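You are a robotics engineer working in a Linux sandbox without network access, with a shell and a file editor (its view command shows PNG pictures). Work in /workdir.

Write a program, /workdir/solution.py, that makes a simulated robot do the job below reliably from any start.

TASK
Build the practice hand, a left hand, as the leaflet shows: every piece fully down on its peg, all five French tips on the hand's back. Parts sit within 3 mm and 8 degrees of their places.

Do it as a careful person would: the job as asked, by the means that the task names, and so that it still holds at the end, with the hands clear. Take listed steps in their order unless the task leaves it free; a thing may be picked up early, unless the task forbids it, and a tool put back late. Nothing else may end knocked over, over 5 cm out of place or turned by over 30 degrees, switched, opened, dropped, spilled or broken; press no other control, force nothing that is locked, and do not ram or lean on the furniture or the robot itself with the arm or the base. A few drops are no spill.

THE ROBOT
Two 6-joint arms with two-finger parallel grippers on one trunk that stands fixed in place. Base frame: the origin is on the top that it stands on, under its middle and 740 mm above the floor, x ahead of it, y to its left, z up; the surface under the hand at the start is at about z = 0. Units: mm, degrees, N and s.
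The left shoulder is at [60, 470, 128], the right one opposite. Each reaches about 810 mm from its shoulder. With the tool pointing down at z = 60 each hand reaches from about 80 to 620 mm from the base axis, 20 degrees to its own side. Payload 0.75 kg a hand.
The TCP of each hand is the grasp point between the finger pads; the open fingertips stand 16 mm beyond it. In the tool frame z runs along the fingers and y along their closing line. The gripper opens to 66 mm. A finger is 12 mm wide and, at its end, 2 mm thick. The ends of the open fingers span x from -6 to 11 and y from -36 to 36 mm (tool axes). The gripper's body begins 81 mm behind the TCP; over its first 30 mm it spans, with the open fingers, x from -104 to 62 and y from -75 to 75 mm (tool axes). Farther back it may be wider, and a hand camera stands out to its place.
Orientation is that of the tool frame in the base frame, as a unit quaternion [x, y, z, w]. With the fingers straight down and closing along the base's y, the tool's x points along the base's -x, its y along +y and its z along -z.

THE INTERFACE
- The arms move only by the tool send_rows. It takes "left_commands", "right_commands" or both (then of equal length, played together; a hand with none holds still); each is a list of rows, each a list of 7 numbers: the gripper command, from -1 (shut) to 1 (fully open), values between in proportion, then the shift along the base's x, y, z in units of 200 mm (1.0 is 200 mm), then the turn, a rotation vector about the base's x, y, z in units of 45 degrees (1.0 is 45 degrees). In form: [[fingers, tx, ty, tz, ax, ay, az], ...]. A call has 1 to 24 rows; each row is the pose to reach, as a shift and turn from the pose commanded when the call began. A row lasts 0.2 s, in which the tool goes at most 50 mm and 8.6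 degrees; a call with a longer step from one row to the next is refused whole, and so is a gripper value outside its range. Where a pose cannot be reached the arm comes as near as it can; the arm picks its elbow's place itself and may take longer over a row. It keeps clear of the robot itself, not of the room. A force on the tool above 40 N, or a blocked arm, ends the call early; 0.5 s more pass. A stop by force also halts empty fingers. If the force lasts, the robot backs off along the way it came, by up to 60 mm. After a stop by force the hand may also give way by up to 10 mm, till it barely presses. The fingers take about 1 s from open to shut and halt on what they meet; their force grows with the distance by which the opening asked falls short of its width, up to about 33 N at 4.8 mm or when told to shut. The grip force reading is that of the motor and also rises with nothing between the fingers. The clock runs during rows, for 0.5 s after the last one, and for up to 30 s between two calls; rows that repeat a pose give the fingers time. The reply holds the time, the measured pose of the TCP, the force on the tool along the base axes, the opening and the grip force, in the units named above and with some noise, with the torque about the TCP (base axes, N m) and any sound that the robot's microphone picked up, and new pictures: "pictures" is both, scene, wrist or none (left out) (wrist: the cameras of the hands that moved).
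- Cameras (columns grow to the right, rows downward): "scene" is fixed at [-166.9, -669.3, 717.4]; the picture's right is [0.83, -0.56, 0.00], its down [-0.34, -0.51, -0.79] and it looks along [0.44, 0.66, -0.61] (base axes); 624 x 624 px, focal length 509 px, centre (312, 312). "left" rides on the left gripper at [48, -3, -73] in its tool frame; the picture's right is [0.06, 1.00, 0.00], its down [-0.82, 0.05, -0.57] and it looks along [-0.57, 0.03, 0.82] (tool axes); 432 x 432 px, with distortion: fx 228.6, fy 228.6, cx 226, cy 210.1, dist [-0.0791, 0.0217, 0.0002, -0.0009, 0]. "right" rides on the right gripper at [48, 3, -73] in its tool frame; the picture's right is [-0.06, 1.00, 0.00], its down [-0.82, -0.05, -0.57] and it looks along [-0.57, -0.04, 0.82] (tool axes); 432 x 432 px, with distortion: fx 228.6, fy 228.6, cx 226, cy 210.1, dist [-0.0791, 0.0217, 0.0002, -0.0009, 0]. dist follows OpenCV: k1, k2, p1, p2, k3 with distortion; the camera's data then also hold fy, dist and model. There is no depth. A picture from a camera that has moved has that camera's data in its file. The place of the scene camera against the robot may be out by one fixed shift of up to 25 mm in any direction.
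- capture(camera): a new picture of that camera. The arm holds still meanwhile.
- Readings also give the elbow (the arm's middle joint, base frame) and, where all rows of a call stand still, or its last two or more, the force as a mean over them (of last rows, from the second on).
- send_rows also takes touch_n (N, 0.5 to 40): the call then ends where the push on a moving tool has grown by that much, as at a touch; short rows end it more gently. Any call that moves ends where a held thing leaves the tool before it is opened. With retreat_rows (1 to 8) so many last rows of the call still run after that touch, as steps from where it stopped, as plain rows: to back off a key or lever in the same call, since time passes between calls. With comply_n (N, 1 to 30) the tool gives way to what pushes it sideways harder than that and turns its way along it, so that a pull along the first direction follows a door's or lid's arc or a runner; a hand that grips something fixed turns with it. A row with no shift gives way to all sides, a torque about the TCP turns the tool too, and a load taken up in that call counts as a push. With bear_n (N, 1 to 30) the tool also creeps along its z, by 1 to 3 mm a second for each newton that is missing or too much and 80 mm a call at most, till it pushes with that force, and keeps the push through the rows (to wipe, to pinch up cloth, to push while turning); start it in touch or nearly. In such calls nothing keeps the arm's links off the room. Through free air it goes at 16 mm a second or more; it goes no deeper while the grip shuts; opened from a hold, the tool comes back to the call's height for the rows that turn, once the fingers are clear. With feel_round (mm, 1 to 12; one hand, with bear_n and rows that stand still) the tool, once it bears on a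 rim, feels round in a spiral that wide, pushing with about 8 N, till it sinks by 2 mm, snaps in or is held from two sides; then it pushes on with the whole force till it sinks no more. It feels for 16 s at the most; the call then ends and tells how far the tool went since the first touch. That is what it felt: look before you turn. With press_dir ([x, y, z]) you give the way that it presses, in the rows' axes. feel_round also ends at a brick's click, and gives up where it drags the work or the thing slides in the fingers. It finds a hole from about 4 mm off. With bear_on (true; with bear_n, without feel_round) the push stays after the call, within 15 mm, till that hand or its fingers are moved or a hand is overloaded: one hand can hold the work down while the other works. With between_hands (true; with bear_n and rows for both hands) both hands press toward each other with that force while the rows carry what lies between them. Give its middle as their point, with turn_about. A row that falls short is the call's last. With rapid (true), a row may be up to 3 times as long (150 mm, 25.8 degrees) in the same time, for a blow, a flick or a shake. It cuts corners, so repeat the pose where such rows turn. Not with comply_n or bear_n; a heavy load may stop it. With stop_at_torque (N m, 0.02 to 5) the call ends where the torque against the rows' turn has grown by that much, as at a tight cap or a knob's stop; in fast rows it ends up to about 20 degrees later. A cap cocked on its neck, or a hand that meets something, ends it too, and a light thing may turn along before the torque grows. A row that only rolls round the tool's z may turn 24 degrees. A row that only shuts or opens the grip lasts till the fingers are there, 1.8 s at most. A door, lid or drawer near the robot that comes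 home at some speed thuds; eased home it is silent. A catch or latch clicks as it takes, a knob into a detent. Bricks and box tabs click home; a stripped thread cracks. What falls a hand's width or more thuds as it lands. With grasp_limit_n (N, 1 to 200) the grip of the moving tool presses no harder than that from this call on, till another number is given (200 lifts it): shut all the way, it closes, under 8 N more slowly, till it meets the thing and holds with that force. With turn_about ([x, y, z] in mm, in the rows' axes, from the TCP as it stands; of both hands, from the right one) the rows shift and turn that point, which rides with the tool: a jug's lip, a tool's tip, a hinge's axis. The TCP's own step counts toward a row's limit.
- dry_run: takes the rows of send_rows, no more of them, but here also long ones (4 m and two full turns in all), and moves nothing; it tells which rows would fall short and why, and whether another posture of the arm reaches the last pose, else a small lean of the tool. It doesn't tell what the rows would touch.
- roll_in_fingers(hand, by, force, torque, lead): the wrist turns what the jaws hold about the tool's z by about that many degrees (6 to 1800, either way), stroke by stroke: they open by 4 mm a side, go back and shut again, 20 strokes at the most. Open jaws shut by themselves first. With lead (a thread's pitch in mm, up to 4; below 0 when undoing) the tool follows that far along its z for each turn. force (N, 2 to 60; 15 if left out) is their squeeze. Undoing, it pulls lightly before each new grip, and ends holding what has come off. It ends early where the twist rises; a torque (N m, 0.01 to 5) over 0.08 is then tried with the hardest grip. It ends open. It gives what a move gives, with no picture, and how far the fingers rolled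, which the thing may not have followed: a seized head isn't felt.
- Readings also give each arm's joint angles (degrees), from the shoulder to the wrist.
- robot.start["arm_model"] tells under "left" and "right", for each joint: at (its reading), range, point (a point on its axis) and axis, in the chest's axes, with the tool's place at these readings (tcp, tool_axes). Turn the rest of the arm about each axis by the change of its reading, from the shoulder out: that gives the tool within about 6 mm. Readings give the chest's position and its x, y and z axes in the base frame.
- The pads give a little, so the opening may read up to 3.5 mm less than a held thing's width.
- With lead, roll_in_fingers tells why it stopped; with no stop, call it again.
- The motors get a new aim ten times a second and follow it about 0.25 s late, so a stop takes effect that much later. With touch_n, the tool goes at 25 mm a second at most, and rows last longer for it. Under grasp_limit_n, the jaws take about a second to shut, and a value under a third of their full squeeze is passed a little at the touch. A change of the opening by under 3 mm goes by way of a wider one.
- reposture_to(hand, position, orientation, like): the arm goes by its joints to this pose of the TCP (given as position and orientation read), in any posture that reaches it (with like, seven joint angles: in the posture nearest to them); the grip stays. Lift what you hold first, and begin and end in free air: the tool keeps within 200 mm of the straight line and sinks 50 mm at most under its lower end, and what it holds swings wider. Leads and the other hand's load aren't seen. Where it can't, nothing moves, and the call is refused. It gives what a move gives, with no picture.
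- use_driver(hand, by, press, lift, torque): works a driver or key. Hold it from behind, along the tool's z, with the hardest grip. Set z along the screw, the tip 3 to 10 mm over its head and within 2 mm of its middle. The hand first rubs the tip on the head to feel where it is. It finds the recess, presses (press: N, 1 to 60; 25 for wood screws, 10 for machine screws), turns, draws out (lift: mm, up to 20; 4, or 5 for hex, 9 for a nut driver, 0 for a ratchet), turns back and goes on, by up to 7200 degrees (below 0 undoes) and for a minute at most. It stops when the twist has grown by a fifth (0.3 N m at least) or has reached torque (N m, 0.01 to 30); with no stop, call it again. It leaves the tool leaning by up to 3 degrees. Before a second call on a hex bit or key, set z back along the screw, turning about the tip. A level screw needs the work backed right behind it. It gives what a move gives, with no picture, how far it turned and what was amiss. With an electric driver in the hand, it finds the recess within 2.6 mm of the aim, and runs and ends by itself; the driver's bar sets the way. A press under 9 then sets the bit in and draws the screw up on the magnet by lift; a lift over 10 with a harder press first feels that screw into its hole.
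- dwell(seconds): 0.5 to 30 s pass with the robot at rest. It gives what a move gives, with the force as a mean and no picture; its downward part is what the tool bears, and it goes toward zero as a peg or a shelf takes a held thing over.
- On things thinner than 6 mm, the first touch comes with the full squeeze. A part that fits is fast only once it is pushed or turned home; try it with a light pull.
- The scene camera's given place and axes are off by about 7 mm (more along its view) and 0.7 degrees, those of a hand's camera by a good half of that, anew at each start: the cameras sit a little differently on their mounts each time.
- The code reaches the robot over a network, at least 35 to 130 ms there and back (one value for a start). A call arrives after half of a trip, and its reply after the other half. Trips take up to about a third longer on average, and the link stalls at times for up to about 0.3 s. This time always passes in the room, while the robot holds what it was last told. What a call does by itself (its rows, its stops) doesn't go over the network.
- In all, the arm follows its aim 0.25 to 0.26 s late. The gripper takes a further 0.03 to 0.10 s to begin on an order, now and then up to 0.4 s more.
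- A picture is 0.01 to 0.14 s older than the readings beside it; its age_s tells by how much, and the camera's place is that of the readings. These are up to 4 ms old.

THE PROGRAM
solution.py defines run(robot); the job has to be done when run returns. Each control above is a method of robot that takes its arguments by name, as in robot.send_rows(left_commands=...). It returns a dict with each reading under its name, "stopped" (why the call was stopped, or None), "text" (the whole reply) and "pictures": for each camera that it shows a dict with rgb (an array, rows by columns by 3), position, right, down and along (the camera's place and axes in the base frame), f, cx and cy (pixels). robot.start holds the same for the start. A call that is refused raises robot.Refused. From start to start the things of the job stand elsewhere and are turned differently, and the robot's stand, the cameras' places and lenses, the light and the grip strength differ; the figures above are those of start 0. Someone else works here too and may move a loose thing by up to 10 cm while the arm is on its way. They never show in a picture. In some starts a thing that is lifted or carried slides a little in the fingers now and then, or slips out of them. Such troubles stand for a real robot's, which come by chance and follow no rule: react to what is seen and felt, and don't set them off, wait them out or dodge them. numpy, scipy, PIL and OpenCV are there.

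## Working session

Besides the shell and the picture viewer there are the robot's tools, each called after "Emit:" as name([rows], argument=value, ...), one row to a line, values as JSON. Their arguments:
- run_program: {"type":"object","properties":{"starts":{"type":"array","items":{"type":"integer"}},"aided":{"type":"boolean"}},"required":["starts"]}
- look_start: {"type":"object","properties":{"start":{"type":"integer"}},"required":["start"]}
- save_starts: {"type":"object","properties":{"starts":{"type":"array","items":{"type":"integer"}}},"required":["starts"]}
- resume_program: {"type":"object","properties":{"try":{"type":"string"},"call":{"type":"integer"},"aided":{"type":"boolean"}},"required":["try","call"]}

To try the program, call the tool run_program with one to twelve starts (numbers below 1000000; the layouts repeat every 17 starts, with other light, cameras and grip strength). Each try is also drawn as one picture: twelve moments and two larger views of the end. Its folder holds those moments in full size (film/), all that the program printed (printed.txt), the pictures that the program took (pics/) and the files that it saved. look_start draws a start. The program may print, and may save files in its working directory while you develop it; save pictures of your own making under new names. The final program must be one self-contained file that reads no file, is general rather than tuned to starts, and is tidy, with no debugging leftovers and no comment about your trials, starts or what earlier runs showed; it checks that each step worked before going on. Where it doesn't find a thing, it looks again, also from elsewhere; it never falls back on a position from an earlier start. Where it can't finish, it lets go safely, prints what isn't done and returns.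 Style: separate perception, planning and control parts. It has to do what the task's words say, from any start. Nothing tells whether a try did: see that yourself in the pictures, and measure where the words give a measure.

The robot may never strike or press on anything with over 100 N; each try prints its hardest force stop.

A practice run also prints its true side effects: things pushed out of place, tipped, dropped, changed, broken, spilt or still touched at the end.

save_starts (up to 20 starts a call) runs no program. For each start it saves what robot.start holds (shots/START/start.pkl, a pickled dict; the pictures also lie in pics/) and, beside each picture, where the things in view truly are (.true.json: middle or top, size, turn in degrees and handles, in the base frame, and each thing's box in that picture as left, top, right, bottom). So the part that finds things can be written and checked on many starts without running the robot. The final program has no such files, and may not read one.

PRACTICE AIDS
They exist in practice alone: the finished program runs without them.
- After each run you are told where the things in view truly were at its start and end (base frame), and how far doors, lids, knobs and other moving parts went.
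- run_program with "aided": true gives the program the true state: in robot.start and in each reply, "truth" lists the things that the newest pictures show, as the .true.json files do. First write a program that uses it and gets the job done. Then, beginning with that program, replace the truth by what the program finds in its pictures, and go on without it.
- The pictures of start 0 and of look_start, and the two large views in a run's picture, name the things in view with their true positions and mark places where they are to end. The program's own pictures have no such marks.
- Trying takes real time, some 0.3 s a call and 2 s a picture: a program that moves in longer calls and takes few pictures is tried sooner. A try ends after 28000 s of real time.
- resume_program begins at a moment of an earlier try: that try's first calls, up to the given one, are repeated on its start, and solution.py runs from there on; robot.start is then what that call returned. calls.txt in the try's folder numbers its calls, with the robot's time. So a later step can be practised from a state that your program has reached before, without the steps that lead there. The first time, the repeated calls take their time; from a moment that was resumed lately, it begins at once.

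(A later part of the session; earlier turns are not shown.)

```bash
cd /workdir && cat dev/seg.sh; bash dev/seg.sh 027_start29 114 215 150 | grep -v '^ *seen [0-9]' | head -150
```

```text
#!/bin/bash
# seg.sh run from to : log lines between two picture counts
awk -v a=$2 -v b=$3 '{n=substr($1,2)+0} /^\[/ && n>=a && n<=b' /workdir/runs/$1/full.txt | grep -v -e INCH -e STATE | sed -e 's/ STOP.*as much as was asked.*/ T/' -e 's/ TOUCH.*/ T/' -e 's/  */ /g' | awk '{k=$1; $1=""; if(k!=p){printf "\n%s",k; p=k}; printf "%s |",$0}' | cut -c1-${4:-330}; echo

[114] MOVE middle finger's short joint short joint [149. 351. 13.] True left 1.8 seat |
[115] seen 0.81 | -0.03 -1.24 26.6 | 0.85 -0.56 10.9 | 0.82 0.82 4.9 | 0.22 -0.63 1.5 |
[116] seen 0.75 | -0.08 -0.54 12.9 | -0.27 -0.65 4.6 | -0.25 0.90 2.0 | -0.34 0.43 0.6 | grasp -0.3 0.4 0.6 -0.5 0.3 0.9 | width 15.6 of 16.8 |
[117] seen 0.67 | held 0.67 |
[118] hold 0.4 0.1 -1.3 2.5 3.1 0.9 | helper [ 0.49 0.82 -0.29] -0.75 | held 0.74 |
[119] askew 0.2 1.9 -0.2 37.1 0.3 -0.4 -0.6 | askew 0.2 1.9 -0.2 37.1 0.3 -0.4 -0.6 | 1.95 -0.17 14.1 | 1.48 -0.79 8.6 | 0.12 0.03 3.0 |
[120] seen 0.66 0.89 | seen -0.2 0.0 25.9 0.4 0.2 -0.7 0.75 | -0.20 0.00 10.9 | 0.04 0.70 3.9 | -0.27 1.21 0.9 | -1.84 -0.10 -0.2 | -0.06 0.88 1.2 |
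[121] seen 0.62 0.88 | seen 0.1 0.6 16.3 0.8 0.0 -0.6 0.74 | 0.12 0.61 2.8 | 0.96 0.01 2.3 | 0.88 -0.77 0.2 | 0.28 -1.28 -0.3 | -0.43 -0.89 -0.6 | -0.
[122] seen 0.52 0.92 | seen 1.1 0.0 11.4 2.3 -2.2 -0.7 0.66 | 0.21 0.45 -3.5 | askew 3.1 0.2 0.4 17.5 2.4 -1.9 -0.5 | askew 0.2 1.9 -3.1 23.0 0.2 -0.0
[123] seen 0.61 0.92 | seen 0.4 2.0 16.2 0.0 0.6 0.1 0.77 | 0.42 2.03 2.7 | 0.41 1.36 2.5 | -0.15 -0.98 -0.1 | 0.28 -0.70 -0.8 | 0.23 -0.62 -1.1 | gat
[124] seen 0.54 0.93 | seen 1.2 -0.1 11.2 0.2 0.5 -0.2 0.67 | -0.54 -0.10 1.3 |
[125] seen 0.62 0.92 | seen 0.3 -0.0 16.8 0.0 1.1 -0.7 0.74 | 0.34 -0.01 3.3 | 1.49 0.44 3.4 | 0.50 -0.06 1.7 | gate 0.5 -0.1 15.2 -0.0 1.1 -0.7 True 
[126] seen 0.52 0.89 | seen 1.5 -1.1 11.2 0.2 0.7 -0.5 0.70 | helper [-0.48 0.83 -0.28] 0.14 | 1.25 -0.85 5.1 | 1.26 1.84 2.2 | 0.10 -0.30 0.7 |
[127] seen 0.63 0.78 | seen 0.1 -0.4 15.4 -0.9 2.0 0.4 0.78 | 0.08 -0.41 1.9 | gate 0.1 -0.4 15.4 -0.9 2.0 -0.1 True | T | felt 0.1 0.8 11.1 -0.4 1.9 
[128] seen 0.50 0.75 | seen 0.8 0.7 11.1 -0.1 1.5 -0.1 0.69 | 0.19 0.69 4.2 | 1.80 0.77 3.5 | -0.34 -0.24 0.3 |
[129] seen 0.57 0.80 | seen -0.9 0.4 14.7 -0.6 3.1 0.1 0.73 | -0.89 0.43 1.2 | 0.76 0.33 1.4 | 0.88 0.31 1.0 | -1.82 -1.44 -1.6 | 1.40 -0.58 0.0 | 0.5
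[130] seen 0.54 0.88 | seen 0.3 0.5 11.4 -0.2 2.9 -0.6 0.77 | -0.84 1.13 -1.0 | askew 2.8 -0.8 1.1 20.0 -0.1 2.8 -0.7 | askew 1.5 -1.8 6.0 29.2 0.4 1.
[131] seen 0.63 0.71 | seen 0.2 -0.1 16.6 0.0 1.4 0.3 0.81 | -0.72 -0.09 3.1 | -0.35 0.10 2.5 | -0.06 -0.04 2.6 | -0.11 -0.20 1.1 | gate -0.1 -0.2 14.
[132] seen 0.55 0.75 | seen 1.4 -0.2 11.4 1.1 -1.1 -0.3 0.78 | 1.64 0.19 3.3 | 1.58 0.13 3.5 | -0.76 0.34 -0.0 |
[133] seen 0.62 0.73 | seen -1.2 1.2 14.7 0.4 0.6 -0.4 0.77 | -0.31 1.24 1.2 | 1.47 1.29 1.8 | 0.43 -0.74 0.2 | -0.92 -0.49 -0.8 | -0.72 0.29 -0.1 | 0
[134] seen 0.54 0.82 | seen 0.2 0.8 11.4 -0.2 0.4 -1.5 0.66 | helper [-0.74 0.62 -0.26] 0.47 | -1.93 -0.08 0.9 | -1.19 0.24 1.6 | 1.50 1.20 2.9 | 0.16
[135] seen 0.64 0.86 | seen 0.2 1.2 15.5 0.1 -0.1 -2.3 0.73 | 0.19 0.29 2.0 | gate 0.2 0.3 15.5 0.1 -0.1 -2.8 True | T | felt 1.8 0.7 11.8 0.4 -0.8 -2
[136] seen 0.52 0.90 | seen 1.0 1.2 11.8 -0.4 -1.5 -2.3 0.69 | 0.23 2.77 -3.7 | askew 3.0 0.2 2.8 17.3 -0.3 -1.1 -2.8 | askew 0.9 -4.2 7.9 28.0 -0.7 0
[137] seen 0.65 0.85 | seen 0.6 -0.0 15.9 -0.6 0.4 0.5 0.75 | 0.58 0.88 2.4 | 0.86 0.02 2.2 | 0.97 -0.29 2.1 | 0.46 -1.47 -2.1 | -1.49 -1.38 -2.2 | 0.
[138] seen 0.56 0.91 | seen 0.6 -0.6 11.5 -1.4 0.1 -0.3 0.70 | 0.35 -0.55 5.1 | 2.00 0.10 3.3 | -0.23 -0.93 -0.7 |
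[139] seen 0.61 0.88 | seen -0.4 -0.8 14.0 -1.6 0.0 -0.5 0.73 | -0.46 -0.80 0.5 | 0.28 -0.49 0.8 | gate 0.3 -0.5 14.3 -1.5 -0.2 -0.7 True | T | felt 0
[140] seen 0.60 0.88 | seen 0.7 -0.4 11.6 -1.2 -0.8 -0.4 0.70 | TROUBLE the short joint does not go on [276. -15. 238.] | held 0.57 |
[141] askew 2.2 -0.9 3.5 23.3 1.8 1.0 1.3 | askew 0.5 -0.4 -0.2 24.9 2.1 -0.3 2.3 | -0.37 -0.16 21.9 | 0.54 -3.12 8.5 | 0.63 -0.32 2.7 | 0.53 -0.81 1.
[142] MOVE middle finger's short joint short joint [197. 104. 19.] True right 1.1 seat |
[143] seen 0.87 | -2.34 1.04 27.7 | -0.03 0.77 9.3 | 0.03 -0.00 3.5 |
[144] seen 0.88 | -0.02 0.23 15.4 | -0.69 1.42 9.5 | 0.02 -0.05 2.8 | -0.55 0.51 1.2 | grasp -0.5 0.5 1.2 -0.4 0.0 -0.5 | width 15.4 of 16.8 |
[145] seen 0.69 | held 0.70 |
[146] hold -1.9 -0.1 -2.6 0.1 2.4 -2.5 | helper [-0.49 -0.83 -0.27] -0.21 | held 0.74 |
[147] askew 1.7 -1.6 2.3 35.7 -1.1 -1.7 0.4 | askew 1.7 -1.6 2.3 35.7 -1.1 -1.7 0.4 | -1.59 2.25 12.7 | 0.96 -0.32 7.7 | -0.00 0.38 -2.4 |
[148] seen 0.69 0.79 | seen -0.4 0.7 20.6 -1.1 -1.5 -1.3 0.81 | -0.43 0.65 5.6 | 1.46 -0.29 6.0 | 0.64 -0.06 4.5 | 0.08 0.14 0.2 |
[149] seen 0.72 0.91 | seen -0.3 0.1 14.8 -1.2 -1.7 -1.9 0.83 | -0.27 0.07 1.3 | gate -0.3 0.1 14.8 -1.2 -1.8 -0.7 True | T | felt -0.5 0.2 -0.6 -1.2 
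[150] seen 0.62 0.53 | seen -0.2 -0.2 -0.3 0.4 0.2 -2.8 0.92 |
[151] seen 0.81 0.71 | seen 0.3 -0.3 -0.2 -0.2 0.5 -1.4 0.93 | left 0.3 -0.3 -0.2 -0.2 0.5 -1.4 0.79 -0.8 |
[152] seen 0.90 0.72 | seen 0.2 -0.2 -0.5 -0.0 0.6 -1.2 0.98 | short joint None 132 805 0.83 | fingertip None 12 666 0.53 | short joint 0 224 590 0.43
[153] MOVE index finger's short joint short joint [294. 356. 13.] True left 1.8 seat |
[154] seen 0.86 | 1.30 -0.49 25.9 | 1.07 0.28 12.2 | 0.43 -0.39 4.9 | -0.03 0.66 1.7 |
[155] seen 0.75 | -0.37 0.63 13.5 | 0.01 -0.57 4.3 | 0.14 -0.22 2.3 | 0.33 -0.10 1.3 | grasp 0.3 -0.1 1.3 0.2 0.3 0.2 | width 14.6 of 16.5 |
[156] seen 0.67 | held 0.70 |
[157] hold 0.1 0.1 0.6 -0.0 -1.6 0.4 | helper [-0.74 0.61 -0.29] 0.70 | held 0.76 |
[158] askew 2.7 0.9 1.0 37.1 1.9 -0.1 -1.5 | askew 0.3 0.4 -2.4 37.7 1.0 -2.1 -1.0 | 0.36 -2.44 14.7 | -0.27 0.97 8.4 | -0.12 -0.40 1.7 |
[159] seen 0.69 0.88 | seen -0.0 -0.7 25.1 0.8 -1.3 -1.5 0.85 | -0.01 -0.75 10.1 | -0.17 0.30 4.6 | 0.75 0.13 1.1 |
[160] seen 0.63 0.90 | seen 0.5 -0.1 16.4 0.9 -0.5 -1.4 0.87 | 0.51 -0.08 2.9 | 0.14 -0.46 2.4 | -0.62 0.73 0.7 | -0.54 0.60 0.0 | -0.54 0.51 0.0 | -0
[161] seen 0.56 0.84 | seen 0.1 -0.3 0.3 -0.0 -1.3 -1.1 0.94 |
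[162] seen 0.78 0.66 | seen -0.1 0.1 0.0 -0.5 0.2 -1.1 0.84 | left -0.1 0.1 0.0 -0.5 0.2 -1.1 0.73 -1.8 |
[163] seen 0.90 0.84 | seen -0.0 0.1 0.3 -0.6 0.3 -1.4 0.84 | thumb tip None 104 1930 0.79 |
[164] MOVE thumb tip thumb tip [ 168. -308. 22.] True right 1.2 seat |
[165] seen 0.62 | -0.24 2.59 26.7 | 1.17 -0.99 10.0 | -0.29 0.04 4.0 |
[166] seen 0.65 | 0.07 0.06 15.3 | -0.67 -0.05 6.6 | -0.37 0.33 2.2 | 0.10 -0.66 1.0 | grasp 0.1 -0.7 1.0 0.0 -0.1 -0.2 | width 17.8 of 19.8 |
[167] seen 0.75 | held 0.75 |
[168] hold 0.0 -0.2 0.8 0.1 -0.2 0.3 | helper [ 0.74 -0.62 -0.26] 0.69 | held 0.61 |
[169] askew 1.5 -2.6 -0.3 40.1 -4.5 -3.8 -1.3 | askew 1.5 -2.6 -0.3 40.1 -4.5 -3.8 -1.3 | -2.62 -0.28 16.1 | -2.98 1.08 7.0 | -0.44 -0.50 3.8 |
[170] seen 0.41 0.89 | seen -0.1 -0.5 27.6 -4.0 -3.1 -0.2 0.80 | -0.14 -0.46 11.6 | -0.99 0.93 5.5 | 0.05 0.10 1.3 |
[171] seen 0.37 0.88 | seen 0.4 -0.1 16.9 -3.2 -2.3 -0.3 0.78 | 0.39 -0.15 2.4 | 0.76 -0.03 1.9 | -0.34 0.08 0.8 | gate -0.3 0.1 15.3 -2.8 -2.1 -1.0 T
[172] seen 0.35 0.80 | seen 0.9 0.3 -0.4 -0.1 -0.4 -0.9 0.71 |
[173] seen 0.47 0.75 | seen 0.7 0.0 -0.7 -0.1 -0.2 0.8 0.74 | left 0.7 0.0 -0.7 -0.1 -0.2 0.8 0.57 1.5 |
[174] seen 0.41 0.82 | seen 0.7 0.0 -0.5 -0.1 -0.3 1.4 0.77 | fingertip None 152 895 0.75 |
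[175] MOVE little fingertip fingertip [433. 264. 12.] True left 2.5 seat |
[176] seen 0.76 | 1.88 -1.51 24.8 | -0.24 0.33 10.0 | -0.51 0.27 3.4 |
[177] seen 0.74 | -0.49 1.39 14.1 | 0.55 -0.66 8.4 | 0.78 1.02 1.8 | -0.87 0.28 1.0 | grasp -0.9 0.3 1.0 0.8 0.1 0.2 | width 15.4 of 16.7 |
[178] seen 0.51 | held 0.65 |
[179] hold 0.5 -0.0 -0.8 -1.1 -1.2 0.0 | helper [-0.48 0.83 -0.27] -0.73 | held 0.71 |
[180] askew 2.2 -1.0 2.1 36.6 -1.9 0.5 1.5 | askew 0.2 0.9 -0.6 38.2 -0.1 0.3 2.2 | 0.94 -0.60 15.2 | 0.11 -0.46 10.3 | 0.86 -0.20 2.3 |
[181] seen 0.70 0.87 | seen 0.6 -0.4 25.5 0.3 0.0 1.5 0.88 | 0.57 -0.42 10.5 | 0.12 0.82 5.5 | -0.72 0.53 3.5 | -0.30 0.69 0.3 |
[182] seen 0.69 0.95 | seen -0.3 0.5 15.2 0.8 0.0 1.1 0.85 | -0.34 0.45 1.7 | gate -0.3 0.5 15.2 0.8 0.0 1.0 True | felt 1.0 -1.0 -0.6 0.9 -0.6 -0.3 F
[183] seen 0.58 0.88 | seen -0.2 -0.5 -0.3 0.7 -1.7 -1.4 0.77 |
[184] seen 0.56 0.85 | seen -0.1 -0.4 0.4 -0.5 -0.2 -1.5 0.73 | left -0.1 -0.4 0.4 -0.5 -0.2 -1.5 0.61 -1.3 |
[185] seen 0.69 0.71 | seen -0.1 -0.4 0.3 -0.3 -0.2 -1.3 0.91 | fingertip None 184 949 0.73 |
[186] MOVE ring fingertip fingertip [136. 62. 18.] True right 1.1 seat |
[187] seen 0.80 | -2.84 -2.01 19.8 | -0.49 -2.03 10.1 | 0.37 -0.54 3.6 |
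[188] seen 0.81 | 0.36 -0.45 15.7 | 1.85 0.77 5.0 | 0.69 0.75 4.1 | -0.36 -0.97 2.5 | -0.86 -0.55 1.3 | -0.94 0.20 0.1 | grasp -0.9 0.2 0.1 1.3 0.1 -0
[189] seen 0.65 | held 0.68 |
[190] hold 1.2 0.0 -0.9 -3.3 -1.0 -1.7 | helper [-0.74 -0.61 -0.29] -0.67 | held 0.53 |
[191] askew 0.4 -2.3 -0.2 38.0 1.3 3.1 0.3 | askew 0.4 -2.3 -0.2 38.0 1.3 3.1 0.3 | -2.34 -0.17 15.0 | -0.60 0.34 5.6 | 0.35 -0.00 2.3 |
[192] seen 0.66 0.61 | seen 0.7 -0.3 25.6 0.3 1.9 -2.3 0.84 | 0.73 -0.23 10.6 | -0.68 0.42 7.4 | -0.31 0.33 3.8 | 0.50 -0.26 1.3 |
[193] seen 0.67 0.43 | seen 0.5 -0.2 16.3 -0.2 1.7 -2.9 0.84 | 0.51 -0.14 2.8 | -0.18 0.42 1.4 | gate -0.2 0.4 14.9 -0.1 1.7 -0.9 True | felt 0.3 0.5 
[194] seen 0.40 0.60 | seen -0.3 0.4 -0.1 -0.3 0.7 -3.1 0.81 |
[195] seen 0.67 0.60 | seen -0.2 0.3 -0.0 0.1 -0.4 -1.6 0.87 | left -0.2 0.3 -0.0 0.1 -0.4 -1.6 0.65 1.2 |
[196] seen 0.68 0.50 | seen -0.2 0.3 0.2 0.3 -0.4 -1.7 0.84 | fingertip None 236 969 0.72 |
[197] MOVE middle fingertip fingertip [135. -70. 18.] True right 0.8 seat |
[198] seen 0.72 | -0.85 -0.57 24.7 | 1.58 0.04 10.5 | -0.44 0.34 4.8 | 0.29 0.34 2.2 |
[199] seen 0.74 | 0.29 0.28 12.8 | -0.41 -0.99 7.4 | -0.19 0.13 2.4 | -0.35 0.27 1.6 | -1.09 -0.18 0.8 | -0.85 -0.15 0.5 | grasp -0.9 -0.2 0.5 -0.4 0.
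[200] seen 0.67 | held 0.33 0.27 -0.00 0.20 0.12 -0.00 0.02 -0.01 0.01 0.05 0.02 0.10 0.15 0.06 0.06 |
[201] hold 0.2 0.1 0.6 -2.8 -3.3 -0.4 | helper [-0.48 -0.83 -0.28] -0.41 | held 0.41 0.24 0.19 0.26 0.30 0.21 0.23 0.17 0.14 0.19 0.10 0.12 0.01 0.02 
[202] askew 0.9 1.9 2.5 38.7 0.8 1.5 -0.9 | askew 0.9 1.9 2.5 38.7 0.8 1.5 -0.9 | 1.89 2.47 15.7 | -2.67 -1.88 10.3 | -0.99 0.49 5.3 | 0.30 -0.22 2.2 
[203] seen 0.31 0.74 | seen 0.2 -0.3 25.1 0.1 0.5 -1.3 0.81 | held 0.45 0.31 0.19 0.31 0.40 0.15 0.28 0.12 0.23 0.10 0.22 0.17 0.20 0.11 0.12 |
[204] -0.05 -0.39 9.8 | -0.51 -0.55 6.3 | -0.42 -0.06 -2.1 |
[205] seen 0.28 0.73 | seen -0.2 -0.1 12.6 -1.2 -0.0 -1.6 0.77 | -0.22 -0.06 -0.9 | gate -0.2 -0.1 12.6 -1.2 -0.1 -0.2 True | T | felt 1.8 -0.7 11.1 -
[206] seen 0.20 0.67 | seen 1.9 -0.4 12.0 -0.9 -1.0 -1.8 0.68 | 3.12 -0.70 3.8 | 0.20 0.50 3.4 | -0.95 0.72 2.0 | -0.88 0.52 -3.3 | 1.13 -0.78 -1.5 | 
[207] seen 0.29 0.78 | seen -0.8 0.2 15.3 -1.1 -0.7 -2.2 0.82 | -0.77 0.19 1.8 | -1.97 -0.06 1.1 | -0.06 -0.81 -1.2 | 0.44 0.02 -1.6 | gate 0.4 0.0 11
[208] seen 0.24 0.67 | seen 2.6 -0.3 11.9 -1.3 -2.1 -2.8 0.73 | 1.53 0.35 -4.1 | 0.75 0.02 -1.5 | askew 3.0 0.7 0.0 19.5 -1.1 -1.6 -0.5 | askew 1.9 -7
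[209] seen 0.30 0.82 | seen 0.7 -0.4 16.0 0.1 0.8 -2.4 0.85 | 0.74 -0.34 2.5 | -0.13 -0.12 2.3 | -0.13 -0.22 2.1 | -0.31 0.22 -1.1 | gate -0.3 0.2 12.
[210] seen 0.20 0.63 | seen 0.0 0.0 -1.0 1.5 2.6 -2.1 0.91 |
[211] seen 0.31 0.35 | seen 1.5 -0.4 -8.6 -0.6 0.0 -2.3 0.83 | left 1.5 -0.4 -8.6 -0.6 0.0 -2.3 0.31 -1.4 |
[212] seen 0.13 0.15 | seen 1.5 -0.4 -8.1 -0.6 0.0 -2.2 0.88 | TROUBLE the fingertip did not stay on [272. -29. 253.] |
[213] fingertip None 32 1079 0.72 |
[214] MOVE middle fingertip fingertip [180. 187. 18.] True left 1.2 seat |
[215] seen 0.86 | -0.25 -0.69 25.4 | 1.74 -0.59 10.4 | 0.42 -1.13 2.5 |
```

```bash
cd /workdir && cat dev/pick.py | head -40; ls runs/027_start29 | head -30; ls runs/027_start29/pics | sed -n 1,3p; python dev/pick.py 027_start29 198 199 200 201 205 210 211 212 -s 0.9 -c 4
```

```text
import sys,cv2,numpy as np
# pick.py run n1 n2 ... [-s scale] [-c cols] : stacks overlays into /tmp/p.jpg
a=sys.argv[1:]; s=1.0; c=1
if '-s' in a: i=a.index('-s'); s=float(a[i+1]); del a[i:i+2]
if '-c' in a: i=a.index('-c'); c=int(a[i+1]); del a[i:i+2]
ims=[]
for n in a[1:]:
    im=cv2.imread(f'/workdir/runs/{a[0]}/v{int(n):03d}.jpg'); im=cv2.resize(im,None,fx=s,fy=s,interpolation=cv2.INTER_AREA); cv2.putText(im,n,(5,22),0,.8,(0,255,255),2); ims.append(im)
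h=max(i.shape[0] for i in ims); w=max(i.shape[1] for i in ims)
ims=[cv2.copyMakeBorder(i,0,h-i.shape[0],0,w-i.shape[1],0) for i in ims]
while len(ims)%c: ims.append(np.zeros_like(ims[0]))
cv2.imwrite('/tmp/p.jpg',np.vstack([np.hstack(ims[i:i+c]) for i in range(0,len(ims),c)]))
adv1.pkl
adv10.pkl
adv11.pkl
adv12.pkl
adv13.pkl
adv14.pkl
adv15.pkl
adv16.pkl
adv17.pkl
adv18.pkl
adv19.pkl
adv2.pkl
adv20.pkl
adv21.pkl
adv22.pkl
adv23.pkl
adv24.pkl
adv25.pkl
adv26.pkl
adv27.pkl
adv3.pkl
adv4.pkl
adv5.pkl
adv6.pkl
adv7.pkl
adv8.pkl
adv9.pkl
calls.txt
end.pkl
film
000_left.json
000_left.png
000_right.json
```

View /tmp/p.jpg

```text
read_image /tmp/p.jpg failed: ret.returncode=1, ret.stderr=b'convert: the picture is 4664x1166 pixels; each side may be at most 4096\n'
```

```bash
cd /workdir && python dev/pick.py 027_start29 199 200 201 212 -s 0.7 -c 2
```

```text
(no output)
```

View /tmp/p.jpg

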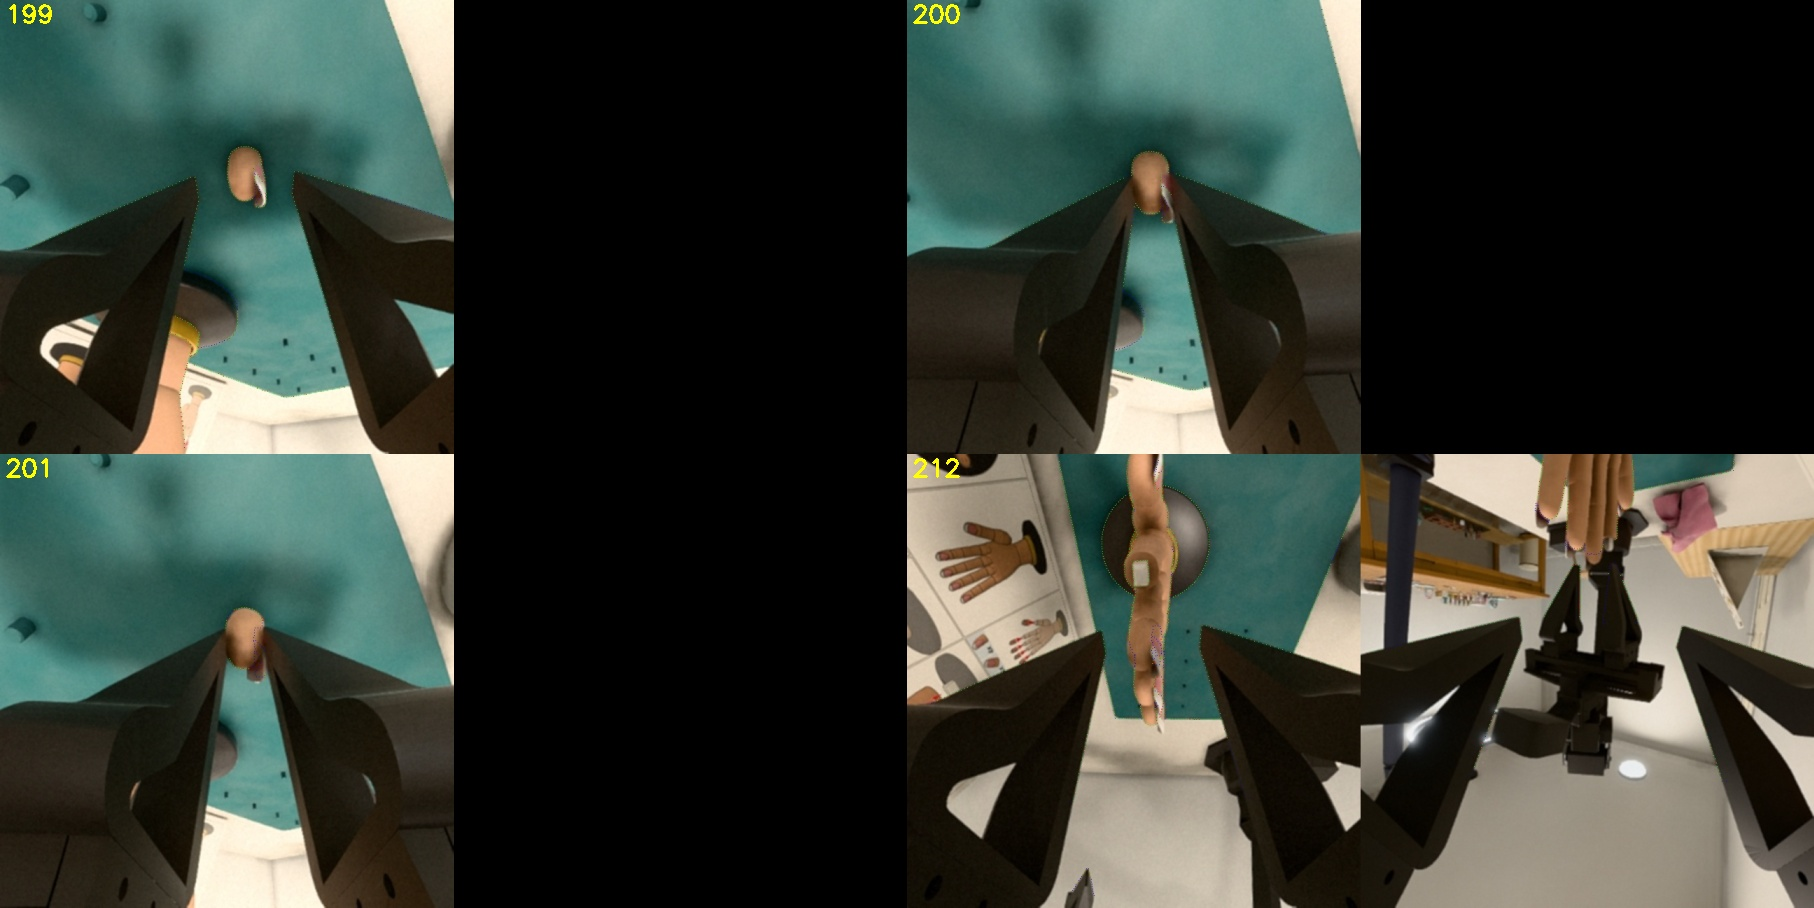

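```bash
cd /workdir && cat dev/crop.py; python dev/crop.py 027_start29 "[(290,170,130,160)]" 3 5 199 200 201 202 203 205 209 210 211 212
```

```text
import sys,cv2,numpy as np
# crop.py run x0 y0 w h scale cols n1 n2 ... : the same window of both halves of overlays -> /tmp/p.jpg
run=sys.argv[1]; boxes=eval(sys.argv[2]); s=float(sys.argv[3]); c=int(sys.argv[4]); ims=[]
for n in sys.argv[5:]:
    im=cv2.imread(f'/workdir/runs/{run}/v{int(n):03d}.jpg')
    for x,y,w,h in boxes:
        if x>=im.shape[1]: continue
        p=cv2.resize(im[y:y+h,x:x+w],None,fx=s,fy=s,interpolation=cv2.INTER_CUBIC); cv2.putText(p,n,(5,22),0,.8,(0,255,255),2); ims.append(p)
h=max(i.shape[0] for i in ims); w=max(i.shape[1] for i in ims)
ims=[cv2.copyMakeBorder(i,0,h-i.shape[0],0,w-i.shape[1],0) for i in ims]
while len(ims)%c: ims.append(np.zeros_like(ims[0]))
cv2.imwrite('/tmp/p.jpg',np.vstack([np.hstack(ims[i:i+c]) for i in range(0,len(ims),c)]))
```

View /tmp/p.jpg

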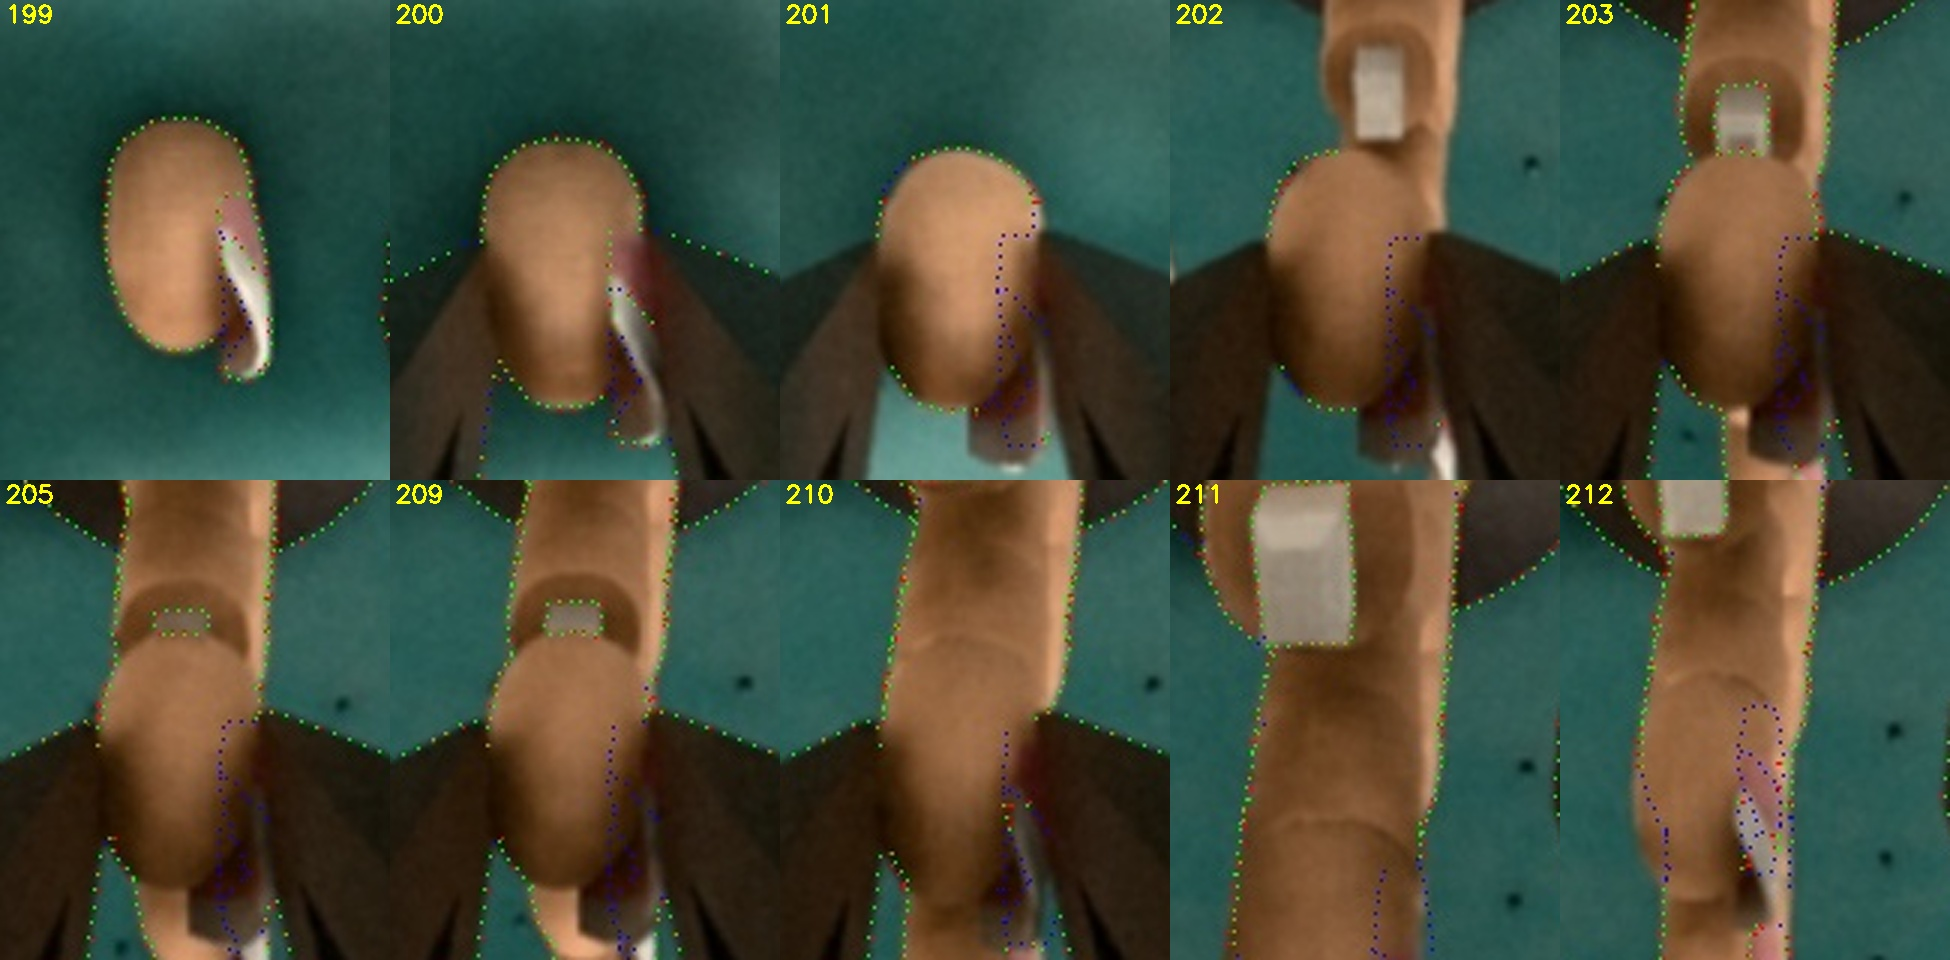

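```bash
cd /workdir && bash dev/seg.sh 027_start9 26 52 260 | head -60; bash dev/seg.sh 027_start22 24 50 260
```

```text
[26] seen 0.84 0.74 | seen 1.6 -0.2 -0.2 0.1 0.8 -1.1 0.52 | palm 90 144 3860 0.12 | palm 270 208 3821 0.19 | palm 90 324 3744 0.08 | palm 270 384 3554 0.06 |
[27] palm 90 224 7962 0.05 | palm 270 204 7922 0.04 | palm 270 380 7704 0.04 | palm 90 400 7505 0.03 |
[28] MOVE palm palm [ 317. -256. 21.] False right 2.5 False |
[29] seen 0.03 | TROUBLE the palm is no longer there [ 346. -301. 71.] | palm 90 100 10611 0.50 | palm 270 160 10157 0.21 | palm 90 268 9246 0.12 | palm 270 328 9074 0.13 |
[30] palm 90 104 19902 0.37 | palm 270 160 19153 0.17 | palm 90 276 17791 0.10 | palm 270 328 17300 0.10 |
[31] MOVE palm palm [ 340. -199. 22.] False left 4.2 True |
[32] seen 0.32 | TROUBLE the palm is no longer there [ 352. -124. 72.] | palm 90 100 11059 0.52 | palm 270 160 10491 0.21 | palm 90 272 9487 0.10 | palm 270 328 9411 0.15 |
[33] palm 90 104 21729 0.43 | palm 270 160 20483 0.14 | palm 270 328 18997 0.13 | palm 90 284 18701 0.10 |
[34] MOVE palm palm [ 341. -199. 23.] False right 3.6 True |
[35] seen 0.56 | 0.19 -1.22 22.6 | -1.78 1.81 12.0 | -0.56 0.96 4.3 | -0.87 0.15 2.5 |
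[36] seen 0.55 | -0.76 0.28 14.1 | 0.04 0.32 4.9 | -0.42 -0.21 0.8 | grasp -0.4 -0.2 0.8 -0.1 -1.1 -0.1 | width 10.7 of 11.8 |
[37] seen 0.67 | held 0.52 |
[38] hold -0.5 0.1 2.8 -3.4 0.7 -0.6 | held 0.54 |
[39] askew 2.4 0.1 -1.8 25.7 -3.0 2.6 2.0 | askew 0.4 -0.3 -1.2 24.8 -3.4 3.7 0.7 | -0.35 -1.20 21.8 | 1.66 2.75 8.9 | -0.41 0.82 3.1 | -0.53 0.38 0.8 | T | down 0.3 -0.1 0.2 -0.4 0.3 -0.4 | palm 90 12 3854 0.13 | palm 270 80 3629 0.17 | palm 90 188 3479 0.06 
[40] palm 270 84 7968 0.06 | palm 90 28 7838 0.04 | thumb joint None 36 290 0.11 | thumb tip None 164 222 0.17 |
[41] MOVE palm palm [ 172. -241. 21.] False right 1.1 True |
[42] seen 0.00 | TROUBLE the palm is no longer there [ 241. -210. 63.] | gone: thumb tip [ 131. -193. 21.] [0.08 0. 0. ] | palm None 320 7953 0.83 |
[43] gone: wrist piece [ 184. -323. 26.] [0.21 0.25] | palm None 320 11113 0.83 |
[44] MOVE palm palm [ 163. -278. 52.] True right 0.6 seat |
[45] seen 0.84 | -0.48 0.82 23.0 | 0.67 0.38 9.0 | 1.17 0.38 3.0 |
[46] seen 0.83 | 1.08 0.24 14.8 | 0.22 0.46 6.2 | 0.07 -0.47 1.4 | grasp 0.1 -0.5 1.4 -1.6 -1.3 0.1 | width 24.6 of 29.2 |
[47] seen 0.73 | held 0.74 |
[48] hold 0.7 0.3 0.7 2.8 -1.1 -0.0 | helper [ 0.9 -0.33 -0.28] 0.88 | held 0.79 |
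[49] askew 0.5 2.5 3.4 43.9 0.6 0.4 0.6 | askew 0.5 2.5 3.4 43.9 0.6 0.4 0.6 | 2.46 3.36 13.9 | -1.07 1.29 10.0 | 0.67 0.98 0.9 |
[50] seen 0.82 0.71 | seen 0.2 0.4 30.4 0.6 0.1 -0.2 0.88 | 0.17 0.41 8.4 | -0.57 0.06 3.5 | -0.78 -0.14 1.9 |
[51] seen 0.83 0.76 | seen -0.7 -0.3 23.6 0.7 -0.0 -0.2 0.85 | -0.70 -0.31 3.1 | 0.16 -1.40 2.9 | -0.43 -0.70 1.8 | -0.36 -1.08 -0.3 | -0.06 -0.80 -0.5 | 0.80 -0.60 -0.7 | 1.21 -0.43 -0.8 | -0.15 0.28 -0.5 | gate -0.2 0.3 20.0 0.5 -0.0 0.2 True | T | felt -1.5
[52] seen 0.80 0.77 | seen -1.0 1.0 18.0 0.5 -0.2 -0.6 0.83 | 0.36 0.18 0.4 |


[24] palm 270 72 6418 0.05 | palm 90 8 6370 0.15 | palm 90 204 5952 0.03 | palm 270 252 5859 0.04 |
[25] MOVE palm palm [ 388. -285. 15.] False right 5.7 False |
[26] seen 0.01 | TROUBLE the palm is no longer there [ 427. -305. 62.] | gone: wrist piece [ 294. -281. 26.] [0.24 0.17] | palm None 136 11211 0.84 |
[27] palm 270 88 3053 0.08 | palm 90 32 2813 0.11 | palm 270 268 2689 0.08 | palm 90 212 2671 0.05 | wrist piece None 140 656 0.08 |
[28] palm None 136 15545 0.53 | palm 270 84 11866 0.06 | palm 90 76 11854 0.12 | palm 90 248 10925 0.04 | palm 270 248 10885 0.06 |
[29] palm 270 92 2511 0.10 | palm 90 32 2332 0.12 | palm 90 212 2165 0.05 | palm 270 272 2151 0.05 | wrist piece 90 352 1753 0.17 |
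[30] palm None 140 13985 0.81 |
[31] palm 270 92 2530 0.10 | palm 90 32 2354 0.11 | palm 90 212 2203 0.06 | palm 270 272 2190 0.06 | wrist piece 90 348 1730 0.17 |
[32] palm None 140 13366 0.82 |
[33] palm 270 92 2552 0.11 | palm 90 16 2371 0.19 | palm 90 212 2221 0.07 | palm 270 272 2215 0.07 | wrist piece 90 352 1736 0.16 |
[34] palm 270 68 5483 0.08 | palm 90 12 5361 0.11 | palm 270 268 4794 0.05 | wrist piece 90 352 3347 0.04 | thumb joint 0 56 381 0.36 | long joint 90 264 377 0.30 | long joint 0 84 376 0.32 | thumb joint 60 236 351 0.38 | thumb tip 150 252 351 0.13 |
[35] NOPLAN palm [ 386. -284. 16.] | gone: palm [ 386. -284. 16.] [0.12] | wrist piece 90 308 3000 0.16 | wrist piece None 172 2487 0.06 | palm 270 276 2307 0.03 |
[37] palm None 336 5314 0.13 | palm 270 132 4192 0.09 | palm 90 96 4055 0.12 | palm 270 312 3909 0.18 | palm 90 268 3715 0.05 |
[38] palm None 148 5865 0.82 | palm 90 376 4590 0.09 | palm 90 196 4469 0.12 | palm 270 428 4429 0.06 | palm 270 248 4415 0.23 |
[39] palm None 148 11415 0.82 |
[40] MOVE palm palm [ 341. -297. 52.] True right 0.5 seat |
[41] seen 0.87 | -1.37 1.78 24.2 | -0.90 0.76 8.5 | -0.56 -0.06 4.2 | -0.41 -0.43 2.0 |
[42] seen 0.87 | -0.34 -0.47 14.1 | -0.38 0.72 4.8 | 0.35 -0.12 1.9 | 0.30 -0.17 1.3 | grasp 0.3 -0.2 1.3 0.3 -0.5 0.2 | width 24.7 of 29.2 |
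[43] seen 0.85 | held 0.84 |
[44] hold -0.5 0.2 0.4 0.2 -0.4 0.2 | held 0.82 |
[45] askew 0.1 -2.1 0.3 45.6 0.4 1.0 -0.4 | askew 0.1 -2.1 0.3 45.6 0.4 1.0 -0.4 | -2.13 0.30 15.6 | -0.19 0.49 1.1 |
[46] seen 0.82 | seen 0.6 -0.1 31.1 -0.1 -0.0 0.1 0.00 | refit 0.00 | refit 0.00 | TROUBLE the wrist piece is not seen in its place [267. -7. 164.] | held 0.82 |
[47] askew 4.2 -2.3 -6.9 26.1 -2.6 1.2 -3.1 | askew 4.2 -2.3 -6.8 26.2 -2.6 1.2 -3.1 | sink to 8 | -0.11 -2.12 4.9 | 0.03 -1.48 0.7 | T | down -0.3 -1.1 0.7 -0.4 0.5 -0.8 |
[48] REVIEW 4 0.79 0.70 | TWIST 0 -1 | palm None 280 7591 0.83 |
[49] MOVE palm palm [ -2. -163. 45.] True right 1.4 seat |
[50] seen 0.86 | 3.70 -0.06 22.3 | 0.99 2.04 9.0 | 0.84 -0.57 3.9 |
```

```bash
cd /workdir && head -40 runs/027_start22/full.txt | cut -c1-200; cat dev/dbg.py | head -120
```

```text
[0] STATE 1 96 50
[0]     wrist piece None 56 4925 0.87
[1] MOVE wrist piece wrist piece [ 273. -128.   30.] True right 0.2 seat
[2]       seen 0.89
[2]       -1.28 0.92 25.1
[2] INCH right 0 57.352 20.813 89.861 1.323 76.359 0.492 -1.0 -1.0 1.0 1.0 -1.0 -1.0 0.088 0.0 2.972 0.0 -3.995 0.0 0.45 -0.0 0.0 0.0 -0.0 -0.0 0.045 -0.112 2.973 0.182 -3.998 -0.296
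[2]       -0.45 -0.08 10.9
[2] INCH right 0 57.397 20.701 92.835 1.505 72.361 0.196 1.0 -1.0 1.0 1.0 -1.0 -1.0 -0.0 0.0 1.307 0.0 -1.837 0.0 0.0 -0.0 0.0 0.0 -0.0 -0.0 -0.06 -0.055 1.327 -0.013 -1.782 -0.093
[2]       0.15 0.39 4.7
[2] INCH right 0 57.337 20.646 94.162 1.492 70.579 0.103 1.0 -1.0 1.0 1.0 -1.0 -1.0 0.039 0.0 0.563 0.0 -0.867 0.0 0.0 -0.0 0.0 0.0 -0.0 -0.0 -0.028 0.064 0.555 -0.006 -0.874 -0.043
[2]       0.04 0.60 1.5
[3]       seen 0.88
[3]       0.33 0.55 13.1
[3] INCH right 0 57.313 20.687 94.755 1.487 69.691 0.063 1.0 -1.0 1.0 1.0 -1.0 -1.0 0.055 0.0 1.588 0.0 -2.47 0.0 0.0 -0.0 0.0 0.0 -0.0 -0.0 0.173 0.031 1.537 -0.163 -2.39 0.25
[3]       0.13 -0.11 5.3
[3] INCH right 0 57.486 20.718 96.292 1.324 67.301 0.313 1.0 -1.0 1.0 1.0 -1.0 -1.0 -0.0 0.0 0.651 0.0 -1.028 0.0 0.0 -0.0 0.0 0.0 -0.0 -0.0 -0.074 -0.102 0.607 0.09 -1.07 -0.129
[3]       -0.48 0.10 3.1
[3] INCH right 0 57.412 20.616 96.899 1.413 66.231 0.183 1.0 -1.0 1.0 1.0 -1.0 -1.0 0.009 0.0 0.38 0.0 -0.499 0.0 0.0 -0.0 0.0 0.0 -0.0 -0.0 0.044 0.009 0.671 -0.049 -0.781 0.05
[3]       0.51 -0.05 -0.2
[3]     grasp 0.5 -0.1 -0.2 -0.1 -0.3 0.2
[3]     width 37.1 of 39.8
[4]       seen 0.84
[4]       held 0.83
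[5]     hold -1.2 0.0 0.1 0.0 -0.2 -0.2
[5]     helper [-0.16 -0.95 -0.27] -0.17
[5]       held 0.82
[6]     askew 0.1 1.9 -0.4 47.8 0.5 1.0 -0.3
[6]     askew 0.1 1.9 -0.4 47.8 0.5 1.0 -0.3
[6]       1.95 -0.38 17.8
[6] INCH right 0 66.066 37.716 55.48 -0.568 90.974 -22.869 1.0 1.0 -1.0 -1.0 1.0 -1.0 -0.0 0.0 2.053 0.0 -1.948 0.0 0.0 0.0 0.48 -0.0 -0.27 -0.0 0.028 0.043 1.756 -0.189 -1.969 0.057
[6]       1.79 -0.92 8.2
[6] INCH right 0 66.094 37.758 57.236 -0.757 89.005 -22.812 1.0 1.0 1.0 -1.0 -1.0 -1.0 0.01 0.0 0.959 0.0 -0.749 0.0 0.0 0.0 0.0 -0.0 -0.0 -0.0 -0.0 -0.059 1.203 0.042 -1.037 0.011
[6]       0.67 -0.24 2.5
[7]       seen 0.81 0.78
[7]     seen  0.9 -0.5 31.9 0.2 1.2 -0.0 0.60
[7]       0.85 -0.45 9.9
[7] INCH right 0 66.085 37.768 58.38 -0.68 88.064 -22.975 1.0 1.0 1.0 -1.0 -1.0 -1.0 0.006 0.0 1.142 0.0 -1.162 0.0 0.0 0.0 0.0 -0.0 -0.0 -0.0 0.026 0.057 0.951 -0.041 -1.114 0.042
[7]       0.85 -0.39 4.4
[7] INCH right 0 66.111 37.826 59.331 -0.72 86.95 -22.933 1.0 1.0 1.0 -1.0 -1.0 -1.0 0.001 0.0 0.514 0.0 -0.447 0.0 0.0 0.0 0.0 -0.0 -0.0 -0.0 0.021 0.023 0.935 -0.021 -0.703 0.033
[7]       -0.68 0.38 -0.6
import numpy as np, cv2, pickle, re
from lib import *
NAMES={'long finger joint':'long joint','short finger joint':'short joint','fingertip':'fingertip','thumb joint':'thumb joint','thumb tip':'thumb tip','wrist piece':'wrist piece','palm piece':'palm','gold cuff':'cuff'}
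def overlay(view,scale=2,edges=None):
    pic=view.picture
    im=cv2.resize(pic.image[...,::-1],None,fx=scale,fy=scale,interpolation=cv2.INTER_CUBIC)
    for e in (view.edges if edges is None else edges).values():
        xy=e.points[:,:2]/e.points[:,2:]
        for a,b,w in zip((pic.pixels(xy)+.5)*scale-.5,(pic.pixels(xy+e.normals*e.offsets[:,None]*e.pixel)+.5)*scale-.5,e.quality):
            if w>.2: cv2.line(im,tuple(a.round().astype(int)),tuple(b.round().astype(int)),(0,0,255))
            cv2.circle(im,tuple(a.round().astype(int)),1 if scale>1.6 else 0,(0,255,0) if w>.2 else (255,0,0),-1)
    return im
def tile(ims,n):
    h=max(i.shape[0] for i in ims); w=max(i.shape[1] for i in ims)
    ims=[cv2.copyMakeBorder(i,0,h-i.shape[0],0,w-i.shape[1],0) for i in ims]
    while len(ims)%n: ims.append(np.zeros_like(ims[0]))
    return np.vstack([np.hstack(ims[i:i+n]) for i in range(0,len(ims),n)])
def truth_pose(t):
    k=NAMES[t['name']]
    return k,shift(*t['centre'][:2],t['foot_top_z'][0])@turn(2,t['yaw']*DEG)@shift(-9.7 if k=='palm' else 0)
def tw(T): return (twist_of(T)/[1,1,1,DEG,DEG,DEG]).round(2)
np.set_printoptions(linewidth=200,suppress=True)
import copy, time
class Spy:
    """counts calls, so that a state can be saved for resume_program"""
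    def __init__(s,robot,n=0): s.robot=robot; s.start=robot.start; s.n=n; s.Refused=robot.Refused; s.truth=robot.start.get('truth'); s.clock=robot.start.get('clock'); s.shots=[]
    def __getattr__(s,k):
        if k.startswith('__') or k=='robot': raise AttributeError(k)
        f=getattr(s.robot,k)
        def g(**a):
            s.n+=1; r=f(**a); s.truth=r.get('truth') or s.truth; s.clock=r.get('clock',s.clock)
            t=r.get('text','')
            for m in re.findall(r'[^\n]*(?:sound|heard|thud|click)[^\n]*',t): _log('    SOUND',m[:120],level=3)
            if r.get('stopped'): _log('    TOUCH' if 'as much as was asked' in r['stopped'] else '    STOP',r['stopped'][:160],level=3)
            return r
        return g
    def __getstate__(s): return dict(n=s.n)
    def __setstate__(s,d): s.__dict__.update(d)
def _thing_get(s): return {k:v for k,v in s.__dict__.items() if k!='solids'}
def _thing_set(s,d): s.__dict__.update(d); s.solids=SHAPES[d['kind']]
Thing.__getstate__=_thing_get; Thing.__setstate__=_thing_set
def _arm_get(s): return {k:({a:b for a,b in v.items() if a!='pictures'} if k=='reply' else v) for k,v in s.__dict__.items()}
Arm.__getstate__=_arm_get
def save(spy,*state): pickle.dump((spy,*state),open(f'state{spy.n}.pkl','wb')); print('saved state',spy.n)
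def restore(robot,path):
    spy,*state=pickle.load(open(path,'rb')); spy.__init__(robot,spy.n); return (spy,*state)
import lib,traceback,os
COUNT=[0]
def _keep(views):
    COUNT[0]+=1
    if views: cv2.imwrite(f'v{COUNT[0]:03d}.jpg',tile([overlay(v,1.5) for v in views],min(3,len(views))))
lib.keep=_keep
def _log(*a,level=1):
    line=' '.join(map(str,a)); open('full.txt','a').write(f'[{COUNT[0]}] '+line+'\n')
    if level<=lib.VERBOSE[0]: print(f'[{COUNT[0]}]',line)
lib.log=_log
def from_survey(robot,path):
    spy,world,workers=restore(robot,path); world.leaflet=None
    job=Job.__new__(Job); job.world,job.workers=world,workers; job.scout=Scout(spy,world,workers)
    job.scout.list_things(); job.steps=leaflet_steps(world.stand); return spy,job
class OutOfTime(BaseException): pass
def drive(g,limit=2700):
    def run(robot):
        lib.VERBOSE[0]=0
        spy=Spy(robot); spy.limit=limit; job=Job(spy); advance=Job.advance; n=[0]
        def adv(self,seat):
            n[0]+=1; _log('STATE',n[0],round(spy.clock),spy.n,level=3); pickle.dump((spy,job),open(f'adv{n[0]}.pkl','wb'))
            if spy.clock>limit: raise OutOfTime
            try: return advance(self,seat)
            except Trouble: raise
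            except Exception:
                _log('BUG',traceback.format_exc()[-700:],level=3); raise Trouble('bug')
        Job.advance=adv
        try: job.build()
        except BaseException as e:
            _log('BUG',traceback.format_exc()[-700:],level=3); print('ended by',type(e).__name__)
        job.finish(); pickle.dump((spy,job),open('end.pkl','wb')); print('cpu',round(time.process_time()))
    g['run']=run
```

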